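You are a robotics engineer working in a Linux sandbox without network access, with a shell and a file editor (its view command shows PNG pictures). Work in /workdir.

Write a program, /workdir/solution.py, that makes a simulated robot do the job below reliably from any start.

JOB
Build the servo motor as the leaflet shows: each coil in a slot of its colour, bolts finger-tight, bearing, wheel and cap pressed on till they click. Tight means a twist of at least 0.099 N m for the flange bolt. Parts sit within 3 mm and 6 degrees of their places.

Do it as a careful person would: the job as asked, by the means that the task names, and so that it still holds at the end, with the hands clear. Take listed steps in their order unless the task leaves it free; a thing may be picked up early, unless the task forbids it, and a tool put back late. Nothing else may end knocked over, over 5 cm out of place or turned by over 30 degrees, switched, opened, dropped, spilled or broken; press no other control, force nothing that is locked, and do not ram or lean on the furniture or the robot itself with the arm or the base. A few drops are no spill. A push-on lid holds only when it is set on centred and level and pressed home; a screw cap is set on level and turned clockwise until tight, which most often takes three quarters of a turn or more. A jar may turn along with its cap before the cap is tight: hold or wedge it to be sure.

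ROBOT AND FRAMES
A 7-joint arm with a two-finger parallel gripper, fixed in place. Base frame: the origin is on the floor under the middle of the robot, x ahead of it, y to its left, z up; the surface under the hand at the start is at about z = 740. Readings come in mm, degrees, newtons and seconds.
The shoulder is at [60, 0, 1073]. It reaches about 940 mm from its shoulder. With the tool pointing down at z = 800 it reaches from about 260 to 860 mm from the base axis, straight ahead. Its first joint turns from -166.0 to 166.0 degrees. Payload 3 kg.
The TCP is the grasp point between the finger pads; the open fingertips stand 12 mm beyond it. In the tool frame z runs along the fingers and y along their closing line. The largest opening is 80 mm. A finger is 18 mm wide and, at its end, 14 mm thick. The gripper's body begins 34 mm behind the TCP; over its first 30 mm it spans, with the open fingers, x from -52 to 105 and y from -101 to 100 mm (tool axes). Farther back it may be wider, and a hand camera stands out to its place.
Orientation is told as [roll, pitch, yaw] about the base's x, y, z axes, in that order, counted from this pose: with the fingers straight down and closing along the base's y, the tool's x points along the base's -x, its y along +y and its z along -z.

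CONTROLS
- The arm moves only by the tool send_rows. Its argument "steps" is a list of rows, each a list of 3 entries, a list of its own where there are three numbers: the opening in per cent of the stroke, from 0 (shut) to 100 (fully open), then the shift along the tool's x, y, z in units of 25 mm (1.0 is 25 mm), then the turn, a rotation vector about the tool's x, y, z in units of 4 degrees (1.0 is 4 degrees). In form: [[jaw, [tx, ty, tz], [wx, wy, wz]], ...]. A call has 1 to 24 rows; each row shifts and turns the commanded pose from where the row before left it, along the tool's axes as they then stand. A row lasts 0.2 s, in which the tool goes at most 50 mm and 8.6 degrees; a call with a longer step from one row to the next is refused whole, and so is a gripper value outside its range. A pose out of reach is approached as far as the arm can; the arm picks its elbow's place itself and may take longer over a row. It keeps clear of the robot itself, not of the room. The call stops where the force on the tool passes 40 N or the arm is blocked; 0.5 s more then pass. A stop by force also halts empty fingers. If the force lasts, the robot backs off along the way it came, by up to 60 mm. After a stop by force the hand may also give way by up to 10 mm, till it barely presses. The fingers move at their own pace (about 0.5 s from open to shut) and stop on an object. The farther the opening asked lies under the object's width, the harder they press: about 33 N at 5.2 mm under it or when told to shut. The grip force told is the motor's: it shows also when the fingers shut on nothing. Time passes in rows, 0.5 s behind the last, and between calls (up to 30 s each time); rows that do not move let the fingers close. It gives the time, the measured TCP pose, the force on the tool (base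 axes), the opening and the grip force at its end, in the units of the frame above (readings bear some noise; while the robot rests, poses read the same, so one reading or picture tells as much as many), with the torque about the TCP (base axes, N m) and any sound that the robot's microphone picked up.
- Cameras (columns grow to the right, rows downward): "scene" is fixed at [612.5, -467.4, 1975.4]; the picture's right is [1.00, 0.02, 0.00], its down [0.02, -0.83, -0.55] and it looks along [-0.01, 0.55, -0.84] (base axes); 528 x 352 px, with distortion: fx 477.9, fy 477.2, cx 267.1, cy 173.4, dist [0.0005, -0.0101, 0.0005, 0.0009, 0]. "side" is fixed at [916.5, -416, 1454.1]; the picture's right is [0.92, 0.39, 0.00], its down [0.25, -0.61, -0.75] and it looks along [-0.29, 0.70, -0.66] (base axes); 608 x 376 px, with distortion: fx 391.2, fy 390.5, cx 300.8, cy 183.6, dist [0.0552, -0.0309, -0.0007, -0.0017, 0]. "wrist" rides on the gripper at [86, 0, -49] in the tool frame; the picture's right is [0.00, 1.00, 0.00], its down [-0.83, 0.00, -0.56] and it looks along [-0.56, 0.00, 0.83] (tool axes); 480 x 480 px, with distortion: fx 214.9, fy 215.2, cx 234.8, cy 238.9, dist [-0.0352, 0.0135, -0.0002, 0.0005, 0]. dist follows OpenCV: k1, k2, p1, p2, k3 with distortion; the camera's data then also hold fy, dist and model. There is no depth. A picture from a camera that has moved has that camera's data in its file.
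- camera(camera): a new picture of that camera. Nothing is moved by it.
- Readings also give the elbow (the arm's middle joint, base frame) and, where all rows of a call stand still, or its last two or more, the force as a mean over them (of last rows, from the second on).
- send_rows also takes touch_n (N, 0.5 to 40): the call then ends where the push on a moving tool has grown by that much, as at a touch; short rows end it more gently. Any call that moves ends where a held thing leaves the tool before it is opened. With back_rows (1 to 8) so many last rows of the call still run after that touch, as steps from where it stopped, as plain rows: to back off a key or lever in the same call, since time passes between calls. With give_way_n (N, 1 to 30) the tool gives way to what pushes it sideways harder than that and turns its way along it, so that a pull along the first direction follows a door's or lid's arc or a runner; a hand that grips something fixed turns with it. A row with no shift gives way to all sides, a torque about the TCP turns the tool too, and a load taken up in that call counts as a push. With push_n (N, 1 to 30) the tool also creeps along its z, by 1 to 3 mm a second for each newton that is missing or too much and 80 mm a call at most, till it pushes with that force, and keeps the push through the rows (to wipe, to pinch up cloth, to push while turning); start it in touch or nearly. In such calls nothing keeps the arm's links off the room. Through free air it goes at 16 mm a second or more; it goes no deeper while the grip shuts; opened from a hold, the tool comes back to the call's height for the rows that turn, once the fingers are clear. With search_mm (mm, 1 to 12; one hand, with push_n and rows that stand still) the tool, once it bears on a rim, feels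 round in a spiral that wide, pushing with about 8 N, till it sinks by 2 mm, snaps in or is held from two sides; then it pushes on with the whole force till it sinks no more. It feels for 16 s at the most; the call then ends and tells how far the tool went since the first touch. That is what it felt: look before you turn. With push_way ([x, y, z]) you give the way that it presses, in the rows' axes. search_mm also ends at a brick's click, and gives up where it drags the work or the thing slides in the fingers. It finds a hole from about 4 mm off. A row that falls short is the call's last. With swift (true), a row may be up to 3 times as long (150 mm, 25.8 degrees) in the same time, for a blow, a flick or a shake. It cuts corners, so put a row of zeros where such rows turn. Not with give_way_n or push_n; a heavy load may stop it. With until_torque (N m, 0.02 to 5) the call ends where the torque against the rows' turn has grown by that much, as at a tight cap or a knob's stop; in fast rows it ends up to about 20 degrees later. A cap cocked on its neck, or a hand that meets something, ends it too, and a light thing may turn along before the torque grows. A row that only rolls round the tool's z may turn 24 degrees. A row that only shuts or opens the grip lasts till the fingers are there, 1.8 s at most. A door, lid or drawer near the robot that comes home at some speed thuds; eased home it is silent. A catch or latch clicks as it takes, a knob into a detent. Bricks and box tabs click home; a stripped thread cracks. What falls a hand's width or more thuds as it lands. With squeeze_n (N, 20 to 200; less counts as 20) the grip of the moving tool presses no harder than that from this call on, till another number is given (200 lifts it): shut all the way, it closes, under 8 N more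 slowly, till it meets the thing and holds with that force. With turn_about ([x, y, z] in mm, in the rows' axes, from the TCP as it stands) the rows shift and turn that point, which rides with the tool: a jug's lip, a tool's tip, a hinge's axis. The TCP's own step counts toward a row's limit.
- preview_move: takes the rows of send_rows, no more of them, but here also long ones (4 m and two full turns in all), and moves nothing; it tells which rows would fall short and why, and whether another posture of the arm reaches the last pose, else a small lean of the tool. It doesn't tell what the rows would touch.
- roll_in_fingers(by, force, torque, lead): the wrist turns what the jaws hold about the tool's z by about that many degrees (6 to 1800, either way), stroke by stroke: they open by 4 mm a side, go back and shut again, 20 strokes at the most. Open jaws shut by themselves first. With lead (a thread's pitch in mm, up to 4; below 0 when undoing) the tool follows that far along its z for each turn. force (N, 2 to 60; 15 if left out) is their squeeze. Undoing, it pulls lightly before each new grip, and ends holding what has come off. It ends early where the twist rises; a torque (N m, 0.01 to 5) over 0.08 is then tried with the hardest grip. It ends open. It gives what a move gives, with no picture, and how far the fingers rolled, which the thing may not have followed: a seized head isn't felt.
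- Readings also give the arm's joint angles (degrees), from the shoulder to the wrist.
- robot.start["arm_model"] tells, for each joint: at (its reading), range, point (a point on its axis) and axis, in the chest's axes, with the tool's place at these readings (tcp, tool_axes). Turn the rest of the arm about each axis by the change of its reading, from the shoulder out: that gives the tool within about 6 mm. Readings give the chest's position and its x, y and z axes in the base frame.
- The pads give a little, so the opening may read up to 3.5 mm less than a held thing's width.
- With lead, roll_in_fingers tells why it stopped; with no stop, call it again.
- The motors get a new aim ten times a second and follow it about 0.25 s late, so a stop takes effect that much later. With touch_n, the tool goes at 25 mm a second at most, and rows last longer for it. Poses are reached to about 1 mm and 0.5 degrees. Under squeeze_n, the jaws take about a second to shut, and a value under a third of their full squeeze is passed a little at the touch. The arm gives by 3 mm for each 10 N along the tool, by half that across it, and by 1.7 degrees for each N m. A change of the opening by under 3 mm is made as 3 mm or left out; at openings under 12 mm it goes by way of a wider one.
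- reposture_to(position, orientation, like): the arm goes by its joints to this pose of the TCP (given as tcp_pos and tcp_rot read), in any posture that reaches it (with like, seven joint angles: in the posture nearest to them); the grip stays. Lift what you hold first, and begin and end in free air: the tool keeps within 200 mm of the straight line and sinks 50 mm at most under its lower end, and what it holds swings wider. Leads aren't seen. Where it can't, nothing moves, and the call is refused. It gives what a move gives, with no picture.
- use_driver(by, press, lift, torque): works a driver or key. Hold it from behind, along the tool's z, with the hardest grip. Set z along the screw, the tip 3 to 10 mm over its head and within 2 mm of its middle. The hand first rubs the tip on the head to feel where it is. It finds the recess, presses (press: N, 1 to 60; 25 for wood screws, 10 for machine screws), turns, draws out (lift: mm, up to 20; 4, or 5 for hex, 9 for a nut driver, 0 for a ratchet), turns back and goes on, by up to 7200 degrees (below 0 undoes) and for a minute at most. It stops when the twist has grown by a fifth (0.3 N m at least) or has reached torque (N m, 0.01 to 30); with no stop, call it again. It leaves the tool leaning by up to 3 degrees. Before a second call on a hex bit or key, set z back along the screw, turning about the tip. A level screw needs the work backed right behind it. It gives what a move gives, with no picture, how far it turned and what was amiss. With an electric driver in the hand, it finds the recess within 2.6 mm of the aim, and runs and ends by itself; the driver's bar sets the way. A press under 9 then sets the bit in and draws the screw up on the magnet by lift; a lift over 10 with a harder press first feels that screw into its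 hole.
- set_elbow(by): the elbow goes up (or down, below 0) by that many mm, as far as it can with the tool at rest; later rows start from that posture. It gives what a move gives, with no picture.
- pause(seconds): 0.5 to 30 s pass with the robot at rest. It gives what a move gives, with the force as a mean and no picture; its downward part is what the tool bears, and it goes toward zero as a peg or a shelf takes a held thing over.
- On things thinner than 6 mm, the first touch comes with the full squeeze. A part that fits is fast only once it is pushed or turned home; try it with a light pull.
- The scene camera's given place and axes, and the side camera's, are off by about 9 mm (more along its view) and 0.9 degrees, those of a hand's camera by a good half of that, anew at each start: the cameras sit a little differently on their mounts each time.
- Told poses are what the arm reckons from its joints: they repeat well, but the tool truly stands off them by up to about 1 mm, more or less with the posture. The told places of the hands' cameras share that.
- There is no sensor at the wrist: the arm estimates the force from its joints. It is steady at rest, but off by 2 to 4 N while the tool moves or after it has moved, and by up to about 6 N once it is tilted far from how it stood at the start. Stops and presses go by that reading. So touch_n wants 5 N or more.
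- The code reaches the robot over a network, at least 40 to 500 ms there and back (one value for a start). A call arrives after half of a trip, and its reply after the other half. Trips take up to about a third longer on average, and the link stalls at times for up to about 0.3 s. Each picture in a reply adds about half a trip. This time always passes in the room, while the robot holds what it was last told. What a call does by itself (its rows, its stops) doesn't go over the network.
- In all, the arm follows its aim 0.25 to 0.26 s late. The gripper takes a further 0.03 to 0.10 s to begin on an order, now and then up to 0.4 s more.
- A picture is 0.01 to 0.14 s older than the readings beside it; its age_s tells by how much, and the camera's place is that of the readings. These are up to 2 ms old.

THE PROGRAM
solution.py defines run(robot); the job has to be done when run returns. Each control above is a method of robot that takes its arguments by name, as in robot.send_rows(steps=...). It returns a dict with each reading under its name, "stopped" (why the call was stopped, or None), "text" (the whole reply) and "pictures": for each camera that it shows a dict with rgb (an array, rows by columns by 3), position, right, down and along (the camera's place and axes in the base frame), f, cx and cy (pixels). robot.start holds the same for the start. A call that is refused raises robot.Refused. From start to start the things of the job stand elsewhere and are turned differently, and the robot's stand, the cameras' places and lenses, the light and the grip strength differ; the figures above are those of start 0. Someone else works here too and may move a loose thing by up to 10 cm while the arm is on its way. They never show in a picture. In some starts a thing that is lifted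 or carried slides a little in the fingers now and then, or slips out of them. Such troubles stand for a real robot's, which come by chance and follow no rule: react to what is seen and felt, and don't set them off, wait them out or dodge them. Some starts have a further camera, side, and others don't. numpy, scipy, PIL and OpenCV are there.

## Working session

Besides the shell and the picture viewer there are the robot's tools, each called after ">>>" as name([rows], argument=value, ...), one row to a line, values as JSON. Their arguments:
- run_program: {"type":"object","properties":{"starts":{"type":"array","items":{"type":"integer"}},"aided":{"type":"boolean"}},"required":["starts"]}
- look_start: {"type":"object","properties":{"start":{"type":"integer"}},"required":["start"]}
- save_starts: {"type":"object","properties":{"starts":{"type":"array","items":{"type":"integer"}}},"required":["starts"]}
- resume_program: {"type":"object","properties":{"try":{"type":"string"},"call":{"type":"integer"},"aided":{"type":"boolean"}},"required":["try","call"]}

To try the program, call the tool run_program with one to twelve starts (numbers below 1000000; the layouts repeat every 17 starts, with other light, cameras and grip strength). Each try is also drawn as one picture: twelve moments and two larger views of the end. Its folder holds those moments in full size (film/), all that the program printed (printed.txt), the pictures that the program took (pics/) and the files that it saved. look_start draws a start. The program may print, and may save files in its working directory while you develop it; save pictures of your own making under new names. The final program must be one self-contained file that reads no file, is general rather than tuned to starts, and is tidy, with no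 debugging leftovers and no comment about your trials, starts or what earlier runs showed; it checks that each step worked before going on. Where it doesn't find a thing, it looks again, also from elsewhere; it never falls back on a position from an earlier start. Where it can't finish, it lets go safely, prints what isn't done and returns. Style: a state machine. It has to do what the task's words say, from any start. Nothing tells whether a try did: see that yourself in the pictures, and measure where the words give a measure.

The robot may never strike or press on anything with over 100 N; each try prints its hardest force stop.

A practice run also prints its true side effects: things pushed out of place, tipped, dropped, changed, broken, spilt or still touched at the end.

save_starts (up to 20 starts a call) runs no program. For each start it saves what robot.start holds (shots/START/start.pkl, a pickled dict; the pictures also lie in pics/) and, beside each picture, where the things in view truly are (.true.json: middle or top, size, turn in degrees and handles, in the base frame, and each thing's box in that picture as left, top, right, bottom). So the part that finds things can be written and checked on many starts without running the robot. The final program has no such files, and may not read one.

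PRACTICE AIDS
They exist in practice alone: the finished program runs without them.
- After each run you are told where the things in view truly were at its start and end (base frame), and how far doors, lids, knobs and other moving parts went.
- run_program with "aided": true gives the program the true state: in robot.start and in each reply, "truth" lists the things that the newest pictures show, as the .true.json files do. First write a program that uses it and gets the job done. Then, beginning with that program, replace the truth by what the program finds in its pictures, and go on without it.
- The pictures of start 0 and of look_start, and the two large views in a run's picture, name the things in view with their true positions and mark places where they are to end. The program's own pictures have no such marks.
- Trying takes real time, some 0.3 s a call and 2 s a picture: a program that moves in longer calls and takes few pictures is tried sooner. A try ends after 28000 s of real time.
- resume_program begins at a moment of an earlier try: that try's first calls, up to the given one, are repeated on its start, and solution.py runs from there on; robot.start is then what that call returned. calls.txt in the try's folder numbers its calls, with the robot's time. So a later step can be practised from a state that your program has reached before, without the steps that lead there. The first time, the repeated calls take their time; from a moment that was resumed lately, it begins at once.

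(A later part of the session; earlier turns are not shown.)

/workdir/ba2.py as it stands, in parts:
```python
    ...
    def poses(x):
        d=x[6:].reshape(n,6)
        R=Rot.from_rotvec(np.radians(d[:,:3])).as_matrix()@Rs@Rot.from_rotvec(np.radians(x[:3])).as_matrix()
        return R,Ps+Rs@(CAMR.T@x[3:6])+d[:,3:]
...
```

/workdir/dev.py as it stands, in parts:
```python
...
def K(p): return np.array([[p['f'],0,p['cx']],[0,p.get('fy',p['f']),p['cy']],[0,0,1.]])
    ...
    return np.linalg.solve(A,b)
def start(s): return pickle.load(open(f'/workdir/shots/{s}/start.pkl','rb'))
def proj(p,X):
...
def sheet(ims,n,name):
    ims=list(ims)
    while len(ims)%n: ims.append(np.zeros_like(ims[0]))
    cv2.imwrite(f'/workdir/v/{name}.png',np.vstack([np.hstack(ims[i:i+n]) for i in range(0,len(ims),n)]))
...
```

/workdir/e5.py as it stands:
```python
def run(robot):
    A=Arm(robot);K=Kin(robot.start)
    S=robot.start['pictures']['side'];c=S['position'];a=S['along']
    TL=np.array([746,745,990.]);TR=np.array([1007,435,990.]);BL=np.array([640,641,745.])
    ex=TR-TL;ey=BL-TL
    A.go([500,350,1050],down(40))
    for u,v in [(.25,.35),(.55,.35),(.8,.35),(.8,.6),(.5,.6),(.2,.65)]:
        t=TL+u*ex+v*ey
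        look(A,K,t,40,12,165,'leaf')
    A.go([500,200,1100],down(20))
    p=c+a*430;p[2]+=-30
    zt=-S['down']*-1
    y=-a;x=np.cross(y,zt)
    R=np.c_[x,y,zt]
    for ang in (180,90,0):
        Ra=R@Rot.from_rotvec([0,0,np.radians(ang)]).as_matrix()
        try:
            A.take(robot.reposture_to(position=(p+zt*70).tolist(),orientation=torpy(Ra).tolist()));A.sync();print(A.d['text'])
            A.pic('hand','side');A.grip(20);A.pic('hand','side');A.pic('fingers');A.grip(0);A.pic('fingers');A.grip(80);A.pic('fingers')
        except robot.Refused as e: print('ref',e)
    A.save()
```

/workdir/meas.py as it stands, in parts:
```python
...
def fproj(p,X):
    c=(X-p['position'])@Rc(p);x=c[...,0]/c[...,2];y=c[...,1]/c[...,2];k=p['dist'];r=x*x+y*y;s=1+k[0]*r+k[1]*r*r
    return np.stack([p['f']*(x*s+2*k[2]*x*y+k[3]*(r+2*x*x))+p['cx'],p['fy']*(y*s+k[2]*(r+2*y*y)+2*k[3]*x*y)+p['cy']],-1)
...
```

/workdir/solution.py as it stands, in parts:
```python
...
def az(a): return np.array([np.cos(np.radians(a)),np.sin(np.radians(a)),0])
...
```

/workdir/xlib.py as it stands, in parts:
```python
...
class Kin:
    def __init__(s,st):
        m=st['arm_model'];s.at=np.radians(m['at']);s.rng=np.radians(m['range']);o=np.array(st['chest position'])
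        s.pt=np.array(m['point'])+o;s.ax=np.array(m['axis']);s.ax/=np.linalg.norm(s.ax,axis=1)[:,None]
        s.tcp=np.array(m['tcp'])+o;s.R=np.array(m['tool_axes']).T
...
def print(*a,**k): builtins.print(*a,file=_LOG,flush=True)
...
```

```bash
cd /workdir && cat > /tmp/a.py <<'E'
import sys; sys.path.insert(0,'/workdir')
from meas import *
ims=[]
for s in range(17):
    st=start(s);p=st['pictures']['scene']
    a,b=np.meshgrid(np.arange(950,-950,-4.),np.arange(1300,-200,-4.))
    X=np.stack([b,a,740+0*a],-1)
    im=cv2.remap(p['rgb'],fproj(p,X).astype(np.float32),None,cv2.INTER_LINEAR)[:,:,::-1].copy()
    f=lambda x,y:(int((950-y)/4),int((1300-x)/4))
    cv2.circle(im,f(60,0),225,(0,0,255),1);cv2.circle(im,f(*st['tcp_pos'][:2]),4,(255,0,255),-1)
    cv2.putText(im,str(s),(5,20),0,.7,(0,255,255),2);ims.append(im)
    print(s,st['tcp_pos'],st['tcp_rot'],st['chest position'],np.round(p['position']))
sheet(ims,4,'a')
E
python3 /tmp/a.py
```

```text
0 [337.8, 446.3, 1051.1] [0.0, 0.0, 0.0] [-0.0, 0.1, 1072.8] [ 612. -467. 1975.]
1 [206.2, 399.2, 1032.7] [0.0, 0.0, 0.0] [0.0, 0.1, 1073.0] [ 850. -354. 1391.]
2 [104.9, 408.6, 1072.6] [0.1, -0.2, 0.2] [-0.1, -0.0, 1073.0] [ 719. -673. 1656.]
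3 [363.9, 393.5, 1092.8] [-0.1, -0.2, 0.1] [0.0, -0.3, 1073.1] [-759.  719. 1608.]
4 [400.9, 88.5, 1105.5] [0.0, 0.0, 0.0] [0.1, -0.1, 1072.9] [ 355. -732. 1703.]
5 [435.1, 29.5, 1096.5] [0.0, 0.0, 0.0] [-0.0, 0.1, 1073.0] [ 340. -736. 1618.]
6 [443.9, 340.3, 1106.6] [0.0, 0.0, 0.0] [-0.1, 0.1, 1073.1] [-618.  427. 1890.]
7 [156.2, 352.7, 1087.8] [0.0, 0.0, 0.0] [-0.1, -0.1, 1072.9] [ 473. -269. 1658.]
8 [408.9, 261.4, 1116.7] [0.0, 0.0, 0.0] [0.1, -0.2, 1072.9] [-376.  522. 1389.]
9 [144.1, 432.7, 1058.8] [0.1, 0.0, 0.0] [-0.0, -0.2, 1073.0] [ 525. -360. 1455.]
10 [209.5, 378.6, 1094.5] [0.0, 0.0, 0.0] [-0.1, 0.0, 1073.1] [ 664. -688. 1716.]
11 [392.6, -28.7, 1031.9] [0.0, 0.0, 0.0] [-0.0, -0.1, 1073.0] [-230.  594. 1528.]
12 [42.5, 520.0, 1107.8] [-0.1, 0.0, 0.1] [-0.1, 0.1, 1073.1] [-453.  289. 1474.]
13 [262.8, 448.6, 1039.5] [0.0, 0.0, 0.0] [0.1, 0.0, 1073.0] [  942. -1011.  1827.]
14 [371.9, 271.8, 1070.4] [-0.1, 0.0, 0.0] [-0.1, -0.1, 1073.0] [-367.  395. 1466.]
15 [192.5, 487.8, 1097.2] [0.0, 0.0, 0.0] [-0.1, -0.1, 1072.9] [ 600. -783. 1586.]
16 [-48.4, 410.5, 1036.0] [0.0, 0.0, 0.1] [0.0, -0.0, 1073.0] [ 550. -129. 1722.]
```

View /workdir/v/a.png

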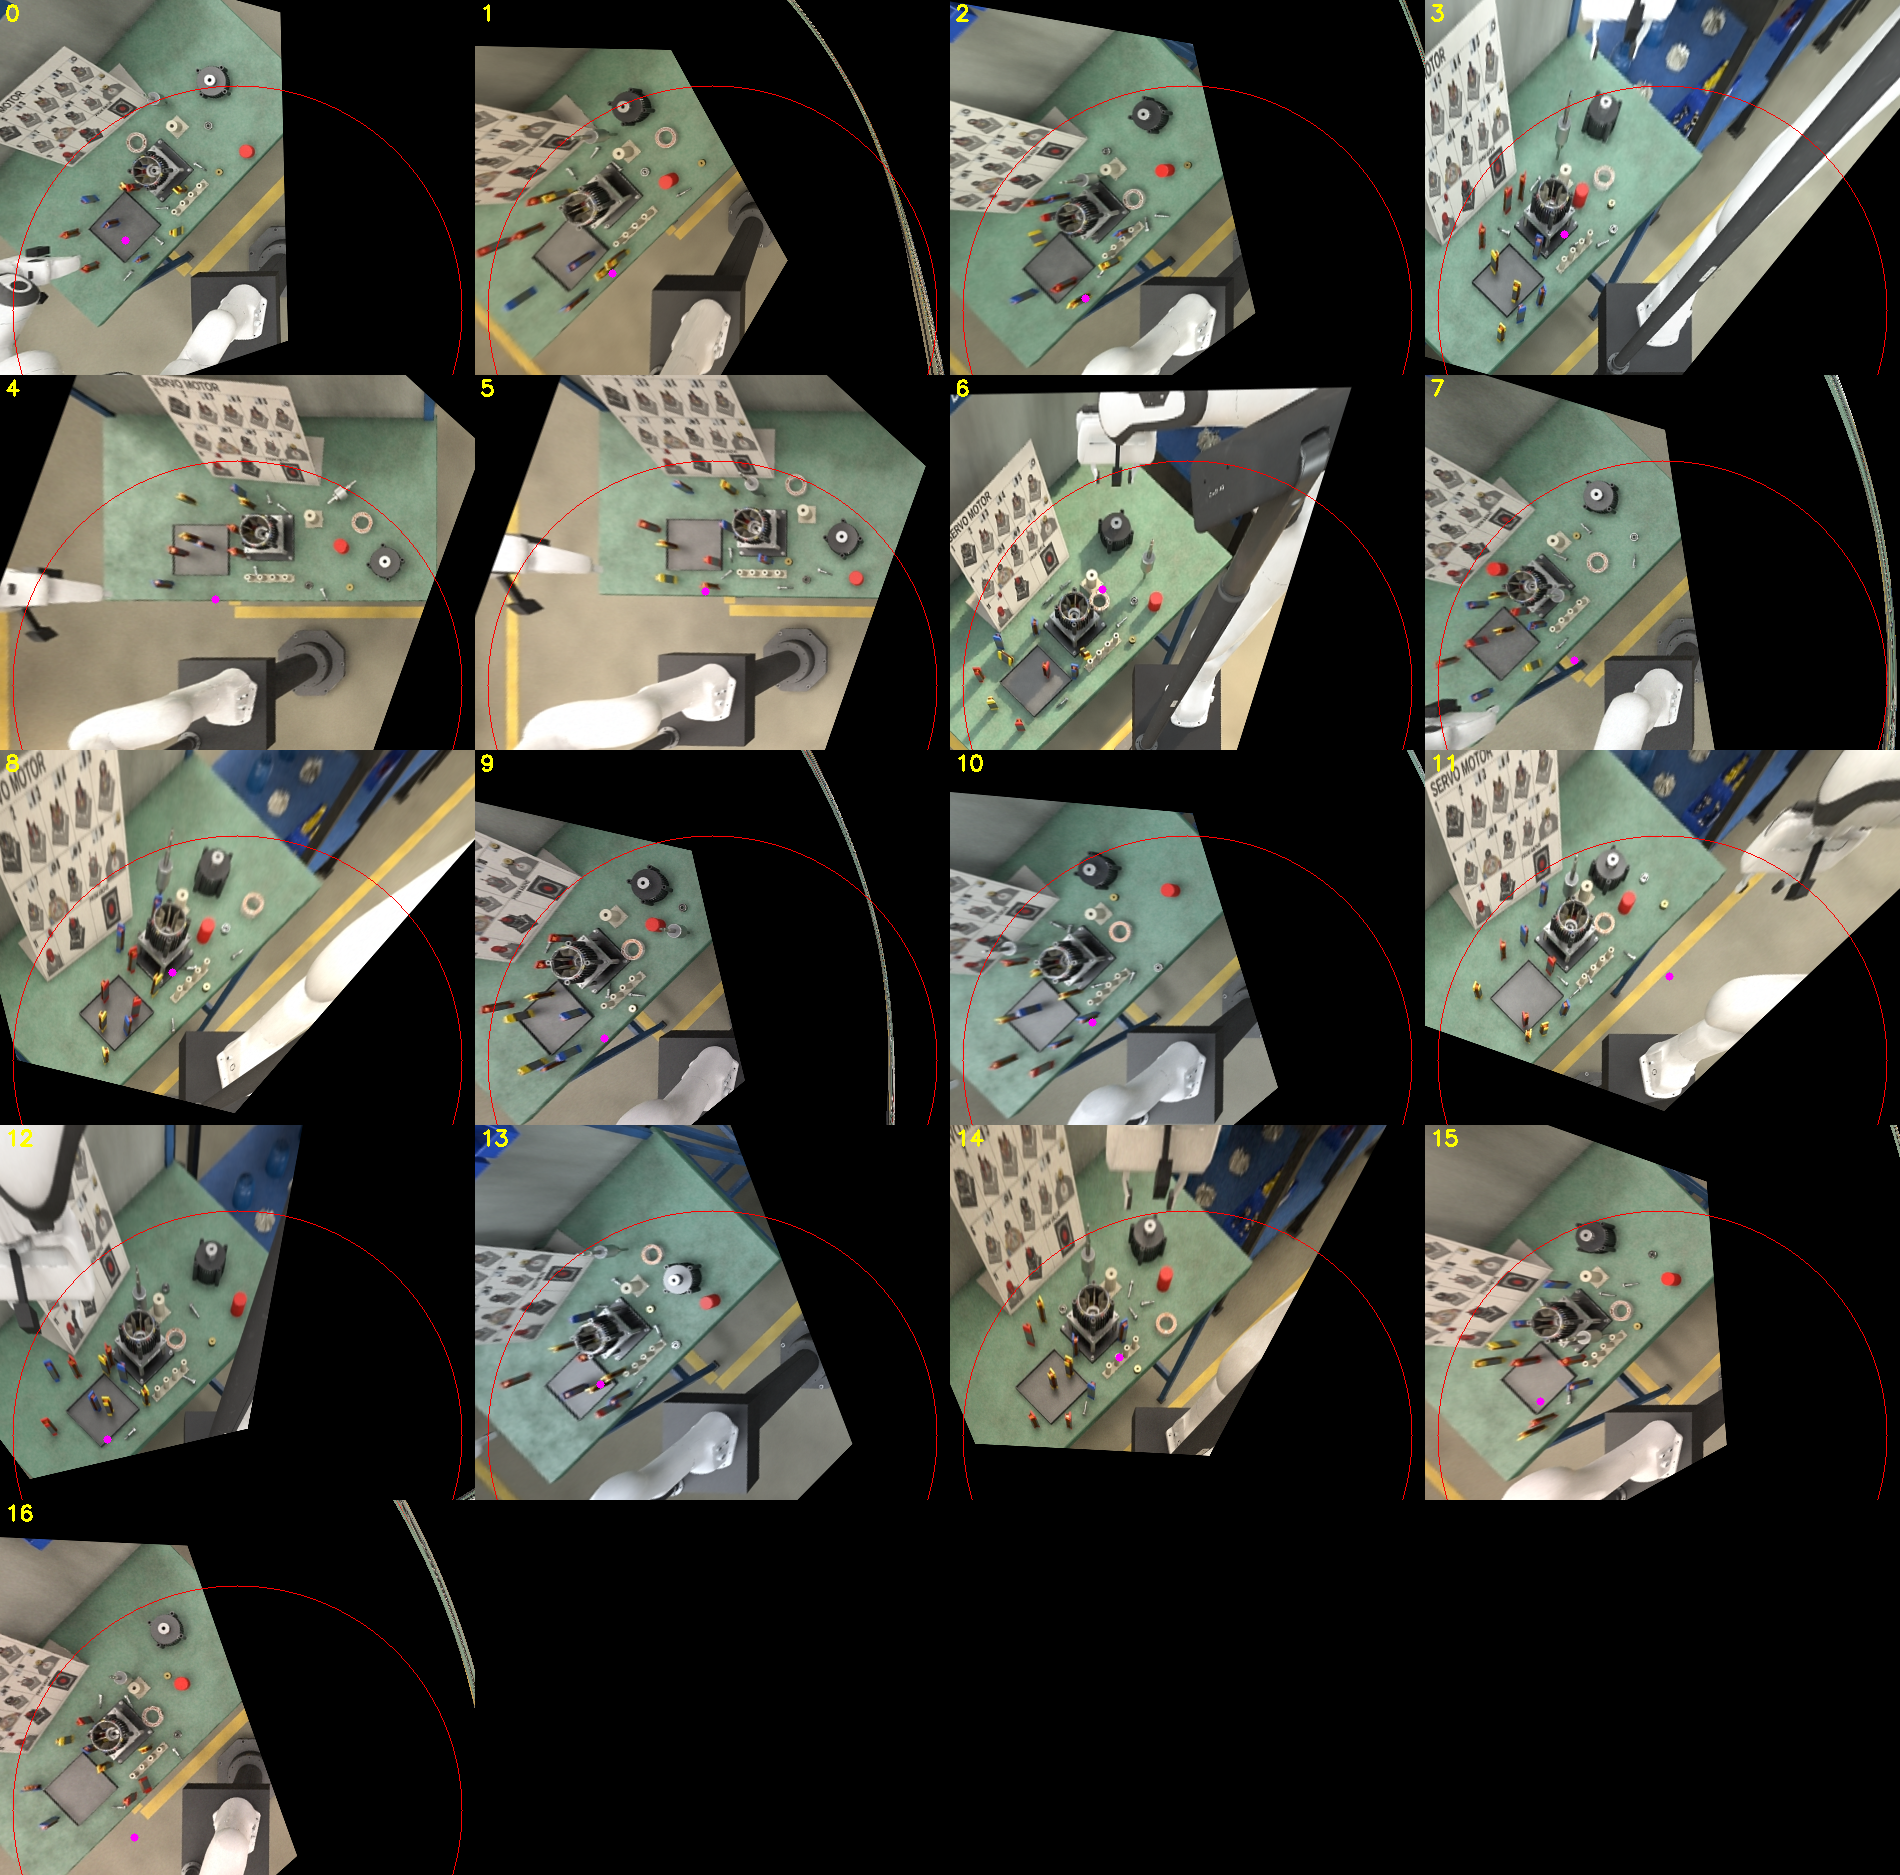

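```bash
mkdir -p /workdir/src && cd /workdir/src && cat > a_base.py <<'E'
"""Builds the servo motor of the leaflet.

The hand camera surveys the bench and every thing on it is fitted with a solid model. Each part is then looked at
closely, gripped in a way that is clear of its neighbours both there and at the motor, measured again in the fingers,
fitted by feel and checked. Lengths are in mm, angles in degrees, forces in N, and poses are 4 x 4 matrices.
"""
import cv2
import numpy as np
from scipy import ndimage
from scipy.spatial import cKDTree
from scipy.spatial.transform import Rotation

TABLE = 740.0
X, Y, Z = np.eye(3)


# ----------------------------------------------------------------------------------------------------------- geometry

def pose(axes=np.eye(3), place=(0, 0, 0)):
    axes, place = np.asarray(axes, float), np.asarray(place, float)
    out = np.zeros(np.broadcast_shapes(axes.shape[:-2], place.shape[:-1]) + (4, 4))
    out[..., :3, :3], out[..., :3, 3], out[..., 3, 3] = axes, place, 1
    return out


def shift(*place):
    return pose(place=place[0] if len(place) == 1 else place)


def rotation(vector):
    vector = np.array(vector, float)
    return Rotation.from_rotvec(vector.reshape(-1, 3), degrees=True).as_matrix().reshape(vector.shape[:-1] + (3, 3))


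def rotation_vector(axes):
    return Rotation.from_matrix(axes.reshape(-1, 3, 3)).as_rotvec(degrees=True).reshape(axes.shape[:-2] + (3,))


def turn(axis, angle):
    return pose(rotation(np.multiply.outer(angle, axis)))


def inverse(a):
    return np.linalg.inv(a)


def carry(a, points):
    """Points (N x 3) moved by a pose, or by each of a stack of poses."""
    return points @ a[..., :3, :3].swapaxes(-1, -2) + a[..., None, :3, 3]


def length(v):
    return np.linalg.norm(v, axis=-1)


def unit(v):
    return v / np.maximum(length(v), 1e-9)[..., None]


def heading(angle):
    angle = np.radians(angle)
    return np.stack([np.cos(angle), np.sin(angle), 0 * angle], -1)


def bearing_of(v):
    return np.degrees(np.arctan2(v[..., 1], v[..., 0]))


def angle_between(a, b):
    return np.degrees(np.arccos(np.clip((unit(a) * unit(b)).sum(-1), -1, 1)))


def wrap(angle, period=360):
    return (angle + period / 2) % period - period / 2


def difference(a, b):
    """The shift and the turn, in base axes, that lead from pose a to pose b."""
    return b[..., :3, 3] - a[..., :3, 3], rotation_vector(b[..., :3, :3] @ a[..., :3, :3].swapaxes(-1, -2))


def nudge(a, move, spin):
    return pose(rotation(spin) @ a[..., :3, :3], a[..., :3, 3] + move)


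def line(a, b, step=45.0, angle=8.0):
    """Poses along the straight way from a (left out) to b."""
    move, spin = difference(a, b)
    count = int(max(1, np.ceil(length(move) / step), np.ceil(length(spin) / angle)))
    share = np.arange(1, count + 1)[:, None] / count
    return nudge(a, share * move, share * spin)


def grid(*axes):
    return np.stack(np.meshgrid(*axes, indexing='ij'), -1).reshape(-1, len(axes)).astype(float)


def spread(low, high, step):
    """The middles of equal cells, none longer than step, between low and high."""
    count = max(1, int(np.ceil((high - low) / step)))
    return low + (np.arange(count) + 0.5) * (high - low) / count


DOWN = pose(np.diag([-1.0, 1.0, -1.0]))
E
cat > /tmp/k.py <<'E'
import sys; sys.path.insert(0,'/workdir')
from dev import *
for s in (0,3):
    st=start(s);print({k:v for k,v in st.items() if k not in('pictures','text','arm_model')});print(st['arm_model'])
    p=st['pictures']['wrist'];print({k:v for k,v in p.items() if k!='rgb'})
E
python3 /tmp/k.py; cd /workdir; grep repo runs/008*/log.txt runs/007*/log.txt | cut -c1-200; grep -B1 reposture runs/008*/calls.txt | head
```

```text
{'stopped': None, 'time': 0.0, 'tcp_pos': [337.8, 446.3, 1051.1], 'tcp_rot': [0.0, 0.0, 0.0], 'contact_force': [0.0, 0.0, 0.0], 'moment': [0.0, 0.0, 0.0], 'grip_width': 80.0, 'grasp_force': 0.1, 'joint angles': [58.1, -2.5, 0.0, 124.6, 0.0, 57.9, 58.1], 'elbow': [96.0, 57.9, 1392.0], 'chest position': [-0.0, 0.1, 1072.8], 'chest axes': [[1.0, 0.0, 0.0], [0.0, 1.0, 0.0], [0.0, 0.0, 1.0]]}
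{'at': [58.07, -2.51, 0.04, 124.59, 0.01, 57.89, 58.12], 'range': [[-164.0, 164.0], [-99.0, 99.0], [-164.0, 164.0], [6.0, 174.0], [-164.0, 164.0], [-33.0, 179.0], [-209.0, 119.0]], 'point': [[60.0, 0.0, 0.0], [60.0, 0.0, 0.0], [52.7, -11.7, 315.7], [96.2, 58.3, 319.3], [291.3, 371.7, 185.2], [291.3, 371.7, 185.2], [337.8, 446.5, 78.3]], 'axis': [[0.0, 0.0, 1.0], [-0.8487, 0.5288, 0.0], [-0.0231, -0.0371, 0.999], [-0.8491, 0.5283, 0.0], [0.4476, 0.7194, -0.5312], [-0.849, 0.5283, 0.0001], [0.0002, 0.0004, -1.0]], 'slides': [False, False, False, False, False, False, False], 'tcp': [337.8, 446.5, -21.7], 'tool_axes': [[-1.0, 0.0002, -0.0002], [0.0002, 1.0, 0.0004], [0.0002, 0.0004, -1.0]]}
{'position': array([ 252.7,  446.1, 1099.1]), 'right': array([4.e-04, 1.e+00, 3.e-04]), 'down': array([ 8.269e-01, -5.000e-04,  5.623e-01]), 'along': array([ 0.5623, -0.    , -0.8269]), 'f': 214.9, 'cx': 234.8, 'cy': 238.9, 'fy': 215.2, 'dist': array([-0.0352,  0.0135, -0.0002,  0.0005,  0.    ]), 'model': 'radial', 'age_s': 0.092}
{'stopped': None, 'time': 0.0, 'tcp_pos': [363.9, 393.5, 1092.8], 'tcp_rot': [-0.1, -0.2, 0.1], 'contact_force': [0.0, 0.0, 0.0], 'moment': [0.0, 0.0, 0.0], 'grip_width': 80.0, 'grasp_force': 0.0, 'joint angles': [52.0, -9.6, 0.4, 126.3, -0.1, 63.3, 52.4], 'elbow': [77.0, 23.1, 1397.9], 'chest position': [0.0, -0.3, 1073.1], 'chest axes': [[1.0, 0.0, 0.0], [0.0, 1.0, 0.0], [0.0, 0.0, 1.0]]}
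{'at': [51.96, -9.57, 0.4, 126.25, -0.14, 63.26, 52.36], 'range': [[-164.0, 164.0], [-99.0, 99.0], [-164.0, 164.0], [6.0, 174.0], [-164.0, 164.0], [-33.0, 179.0], [-209.0, 119.0]], 'point': [[60.0, 0.0, 0.0], [60.0, 0.0, 0.0], [27.6, -41.4, 311.6], [77.3, 23.0, 325.3], [309.6, 324.0, 226.6], [309.6, 324.0, 226.6], [363.6, 393.6, 119.7]], 'axis': [[0.0, 0.0, 1.0], [-0.7876, 0.6162, 0.0], [-0.1025, -0.1309, 0.9861], [-0.7918, 0.6108, -0.0012], [0.5462, 0.7071, -0.449], [-0.7924, 0.6099, -0.0034], [0.0033, -0.0013, -1.0]], 'slides': [False, False, False, False, False, False, False], 'tcp': [363.9, 393.4, 19.7], 'tool_axes': [[-1.0, -0.0009, -0.0033], [-0.0009, 1.0, -0.0013], [0.0033, -0.0013, -1.0]]}
{'position': array([ 278.7,  393.7, 1140.5]), 'right': array([-0.0014,  1.    , -0.    ]), 'down': array([0.8257, 0.0012, 0.5642]), 'along': array([ 5.642e-01,  8.000e-04, -8.257e-01]), 'f': 214.9, 'cx': 234.8, 'cy': 238.9, 'fy': 215.2, 'dist': array([-0.0352,  0.0135, -0.0002,  0.0005,  0.    ]), 'model': 'radial', 'age_s': 0.107}
runs/008_start0/log.txt:repo [618. 166. 950.] [617.3, 165.3, 949.6] [37.7, 39.4, -17.9, 82.0, -12.5, 98.2, -31.9] 87.2 None
runs/008_start0/log.txt:repo [526. 317. 966.] [525.2, 316.6, 966.3] [110.9, 22.1, -78.0, 144.4, -23.2, -5.9, 55.1] 95.5 None
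runs/008_start0/log.txt:repo [535. 318. 960.] [535.7, 318.2, 959.7] [67.5, 14.4, -34.8, 120.4, 10.8, 48.4, 26.2] 103.2 None
runs/008_start0/log.txt:repo [450. 312. 950.] [451.0, 311.5, 949.5] [39.6, -0.4, -7.3, 143.8, 78.7, 37.4, 55.9] 107.2 None
runs/008_start0/log.txt:repo [593. 248. 966.] [592.8, 247.8, 966.3] [-1.6, 10.9, 25.6, 142.3, -2.2, -11.8, -6.1] 116.2 None
runs/008_start0/log.txt:repo [601. 252. 960.] [601.4, 252.8, 959.4] [-90.2, -44.4, 105.1, 111.6, 48.5, 64.6, 84.3] 124.8 None
runs/008_start0/log.txt:repo [180. 465. 950.] [179.4, 465.4, 950.0] [-25.0, 65.7, 89.9, 142.9, -61.0, 45.4, -29.3] 130.8 None
runs/008_start0/log.txt:repo [591. 384. 962.] [591.5, 383.9, 961.5] [-85.5, -35.8, 116.2, 118.3, -84.5, 7.7, -49.7] 139.9 None
runs/008_start0/log.txt:repo [601. 384. 960.] [601.0, 384.7, 959.5] [-103.8, -36.9, 130.8, 97.2, 31.5, 60.8, -73.4] 162.2 None
runs/008_start0/log.txt:repo [592.  85. 954.] [591.9, 86.1, 953.3] [-95.5, -33.4, 100.9, 125.6, 41.2, 55.0, -39.1] 165.4 None
65 85.6 s send_rows
66 87.2 s reposture_to
--
72 92.2 s camera
73 95.5 s reposture_to
--
80 100.9 s camera
81 103.2 s reposture_to
--
83 104.8 s send_rows
```

```bash
cd /workdir/src && cat > b_kin.py <<'E'


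# --------------------------------------------------------------------------------------------------------- kinematics

class Kinematics:
    """The arm's joints, for whole stacks of postures at once."""

    def __init__(self, start):
        model = start['arm_model']
        chest = pose(np.transpose(start['chest axes']), start['chest position'])
        self.zero = np.array(model['at'])
        self.low, self.high = np.transpose(model['range'])
        self.points = carry(chest, np.array(model['point']))
        self.axes = unit(np.array(model['axis'])) @ chest[:3, :3].T
        self.tool = chest @ pose(np.transpose(model['tool_axes']), model['tcp'])
        self.shoulder = self.points[0]

    def forward(self, q):
        """The tool's poses, and a point on each joint's axis with its direction."""
        turns = rotation((q - self.zero)[..., None] * self.axes)
        links = pose(turns, self.points - (turns @ self.points[..., None])[..., 0])
        for i in range(1, 7):
            links[:, i] = links[:, i - 1] @ links[:, i]
        axes = links[..., :3, :3]
        points = (axes @ self.points[..., None])[..., 0] + links[..., :3, 3]
        return links[:, 6] @ self.tool, points, (axes @ self.axes[..., None])[..., 0]

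    def slack(self, q):
        """How far each posture is from the nearest end of a joint's range."""
        return np.minimum(q - self.low, self.high - q).min(-1)

    def guess(self, goals):
        """Elbow-up postures that face the goals."""
        out = goals[:, :3, 3] - 150 * goals[:, :3, 2] - self.shoulder
        q = np.tile([0.0, 20, 0, 100, 0, 60, 0], (len(goals), 1))
        q[:, 0] = bearing_of(out)
        middle = (self.low[6] + self.high[6]) / 2
        yaw = np.degrees(np.arctan2(-goals[:, 0, 1] - goals[:, 1, 0], goals[:, 1, 1] - goals[:, 0, 0]))
        q[:, 6] = middle + wrap(q[:, 0] - yaw - middle)
        return np.clip(q, self.low + 5, self.high - 5)

    def solve(self, goals, q=None, settle=True, rounds=40):
        """Postures for the goals, and whether they reach them. Settling keeps the elbow up and the joints in range."""
        q = self.guess(goals) if q is None else np.array(np.broadcast_to(q, (len(goals), 7)), float)
        for i in range(rounds + 1):
            tool, points, axes = self.forward(q)
            move, spin = difference(tool, goals)
            error = np.concatenate([np.degrees(move / 300), spin], 1)
            reached = length(error) < 0.3
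            if i == rounds or (reached.all() and not settle):
                return q, reached
            jacobian = np.concatenate([np.cross(axes, tool[:, None, :3, 3] - points) / 300, axes], 2).swapaxes(1, 2)
            pull = np.zeros_like(q)
            if settle and i < rounds - 8:
                pull = np.maximum(self.low + 20 - q, 0) - np.maximum(q - self.high + 20, 0)
                pull[:, 2] -= 0.4 * q[:, 2]
            error -= (jacobian @ pull[..., None])[..., 0]
            gram = jacobian @ jacobian.swapaxes(1, 2) + 5e-4 * np.eye(6)
            step = pull + (jacobian.swapaxes(1, 2) @ np.linalg.solve(gram, error[..., None]))[..., 0]
            step *= np.minimum(1, 20 / np.maximum(abs(step).max(1, keepdims=True), 1e-9))
            q = np.clip(q + step, self.low + 1, self.high - 1)
E
cd /workdir && cat > e8.py <<'E'
import pickle,time,json
MOUNT=pose(np.array([[0,1,0],[-0.8269,0,-0.5623],[-0.5623,0,0.8269]]).T,(86,0,-48))
class Arm:
    def __init__(s,r):
        s.r=r;s.kin=Kinematics(r.start);s.read(r.start);s.aim=s.pose;s.jaw=100.;s.views=[];s.trace=[]
    def read(s,d):
        s.d=d;s.pose=pose(Rotation.from_euler('xyz',d['tcp_rot'],degrees=True).as_matrix()@DOWN[:3,:3],d['tcp_pos']);s.q=np.array(d['joint angles'])
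    def follow(s,poses,**k):
        prev=np.concatenate([s.aim[None],poses[:-1]]);rel=inverse(prev)@poses
        rows=[[s.jaw,(t[:3,3]/25).tolist(),(rotation_vector(t[:3,:3])/4).tolist()] for t in rel]
        q0=s.q
        for i in range(0,len(rows),24):
            s.read(s.r.send_rows(steps=rows[i:i+24],**k))
            if s.d['stopped']: break
        s.trace.append(dict(q0=q0,poses=poses,q=s.q,pose=s.pose,text=s.d['text']))
        s.aim=poses[-1];m,w=difference(s.aim,s.pose)
        s.aim=s.pose if s.d['stopped'] or length(m)>2 or length(w)>1 else nudge(s.aim,.4*m,.4*w)
    def travel(s,goal,q):
        share=np.linspace(0,1,200)[:,None];P=s.kin.forward(s.q+share*(q-s.q))[0]
        m0,w0=difference(P[0],s.aim);m1,w1=difference(P[-1],goal);P=nudge(P,m0+share*(m1-m0),w0+share*(w1-w0))
        m,w=difference(P[:-1],P[1:]);c=np.r_[0,np.cumsum(np.maximum(length(m)/45,length(w)/7.6))];n=int(np.ceil(c[-1]))
        idx=np.searchsorted(c,np.arange(1,n+1)*c[-1]/n-1e-9)
        s.follow(P[idx]);s.trace[-1]['want']=q
    def pic(s,tag):
        d=s.r.camera(camera='wrist');p=dict(d['pictures']['wrist']);p.update(tool=s.pose,tag=tag,w=s.d['grip_width'],truth=d.get('truth'),q=s.q);s.views.append(p)
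def camera_pose(eye,target,right):
    a=unit(target-eye);r=unit(right-a*(a@right));return pose(np.c_[r,np.cross(a,r),a],eye)@inverse(MOUNT)
def run(robot):
    A=Arm(robot);K=A.kin;p=robot.start['pictures']['scene']
    c=K.shoulder*[1,1,0]+Z*TABLE;az=np.arange(-150,151,5.)
    P=c+heading(az)[:,None]*np.arange(300,900,20.)[:,None]
    C=(P-p['position'])@np.c_[p['right'],p['down'],p['along']];u=C[...,:2]/C[...,2:]*p['f']+[p['cx'],p['cy']]
    im=cv2.remap(p['rgb'],u.astype(np.float32),None,cv2.INTER_LINEAR).astype(float)
    g=((im[...,1]>1.1*im[...,0])&(im[...,1]>im[...,2])).mean(1);ok=az[g>.25];lo,hi=ok.min(),ok.max();print(lo,hi)
    def go(T,tag):
        q,ok=K.solve(T[None])
        if not ok[0]: print('unreachable',tag);return
        A.travel(T,q[0]);A.pic(tag)
    for a in spread(lo,hi,28)[::-1]:
        go(shift(c+390*heading(a)+Z*275)@turn(Z,a)@DOWN,'inner')
    for a in spread(lo,hi,19):
        e=c+690*heading(a)+Z*300
        go(camera_pose(e,e-Z,-heading(a+90)),'outer')
    T=robot.start.get('truth') or []
    V=A.views
    # motor: the widest dark patch
    G=grid(np.arange(-200,1000,8.),np.arange(-700,1000,8.));G=np.c_[G,np.full(len(G),TABLE+70)];n=0;dark=0
    for v in V:
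        C=carry(inverse(v['tool']@MOUNT),G);u=C[:,:2]/np.maximum(C[:,2:],1)*v['f']+[v['cx'],v['cy']]
        ins=(C[:,2]>0)&(u>0).all(1)&(u[:,0]<479)&(u[:,1]<300);ui=np.clip(u,0,479).astype(int);px=v['rgb'][ui[:,1],ui[:,0]].astype(float)
        green=(px[:,1]>1.1*px[:,0])&(px[:,1]>px[:,2])&(px[:,1]>50)
        n=n+ins;dark=dark+ins*np.where(px.max(1)<90,1,np.where(green,-1,.3))
    sc=(dark/(n+2)).reshape(150,-1);sc=ndimage.gaussian_filter(sc,5)-ndimage.gaussian_filter(sc,16)*0
    r=length(G[:,:2]-c[:2]);sc=sc.ravel()*((r>380)&(r<720));M=G[np.argmax(sc)];print('motor',M)
    b=bearing_of(M-c)
    for a in (180,110,40,-30,-100):
        e=M-heading(b+a)*120+Z*190
        go(camera_pose(e,M,heading(b+a+90)),'motor')
    rng=np.random.default_rng(int(robot.start['tcp_pos'][0]*10)%1000)
    for i in range(8):
        T=shift(c+heading(rng.uniform(lo+20,hi-20))*rng.uniform(350,680)+Z*270)@turn(heading(rng.uniform(0,360)),rng.uniform(0,55))@turn(Z,rng.uniform(0,360))@DOWN
        q,ok=K.solve(T[None])
        if ok[0] and K.slack(q)[0]>6 and K.forward(A.q+np.linspace(0,1,20)[:,None]*(q-A.q))[0][:,2,3].min()>950: A.travel(T,q[0])
    pickle.dump(dict(start=robot.start,views=A.views,trace=A.trace),open('log.pkl','wb'))
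E
cat src/a_base.py src/b_kin.py e8.py > solution.py; cat > /tmp/t.py <<'E'
import sys,time; sys.path.insert(0,'/workdir')
from dev import start
from solution import *
st=start(0);K=Kinematics(st);rng=np.random.default_rng(0);N=500
T=shift(K.shoulder*[1,1,0]+heading(rng.uniform(-20,100,N))*rng.uniform(300,850,(N,1))+Z*800)@pose(rotation(heading(rng.uniform(0,360,N))*rng.uniform(0,50,(N,1))))@turn(Z,rng.uniform(0,360,N))@DOWN
t=time.time();q,ok=K.solve(T);print(time.time()-t,ok.mean(),(K.slack(q)[ok]>5).mean());print(q[:8].round(),ok[:8])
q2,ok2=K.solve(T,rounds=100);print(ok2.mean(),np.percentile(abs(q-q2).max(1)[ok&ok2],[50,90,99]))
class R:
    start=st
    def send_rows(s,steps,**k):
        assert max(length(np.array(r[1])) for r in steps)<=2 and max(length(np.array(r[2])) for r in steps)<=2.15
        return st
    def camera(s,camera): return st
import os;os.chdir('/tmp');run(R())
E
python3 /tmp/t.py
```

```text
0.21312403678894043 0.834 0.9640287769784173
[[  61.    8.   -1.  165.   16.    5.   52.]
 [  10.   54.    6.   88.   31.    8.  -40.]
 [ -15.   81.   -1.   26.   -0.   73.   15.]
 [ -18.   17.   -0.  147.   -9.   17. -111.]
 [  75.    4.    1.  171.   -9.    6.   56.]
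 [  90.   29.   -0.  125.  -71.   24.  -69.]
 [  45.   24.    0.  131.   21.   62.   66.]
 [  66.   82.    2.   24.    1.   75.  -65.]] [ True  True False  True  True  True  True False]
0.834 [ 0.04146389  1.01275741 31.58498746]
-10.0 85.0
motor [536. 348. 810.]
```

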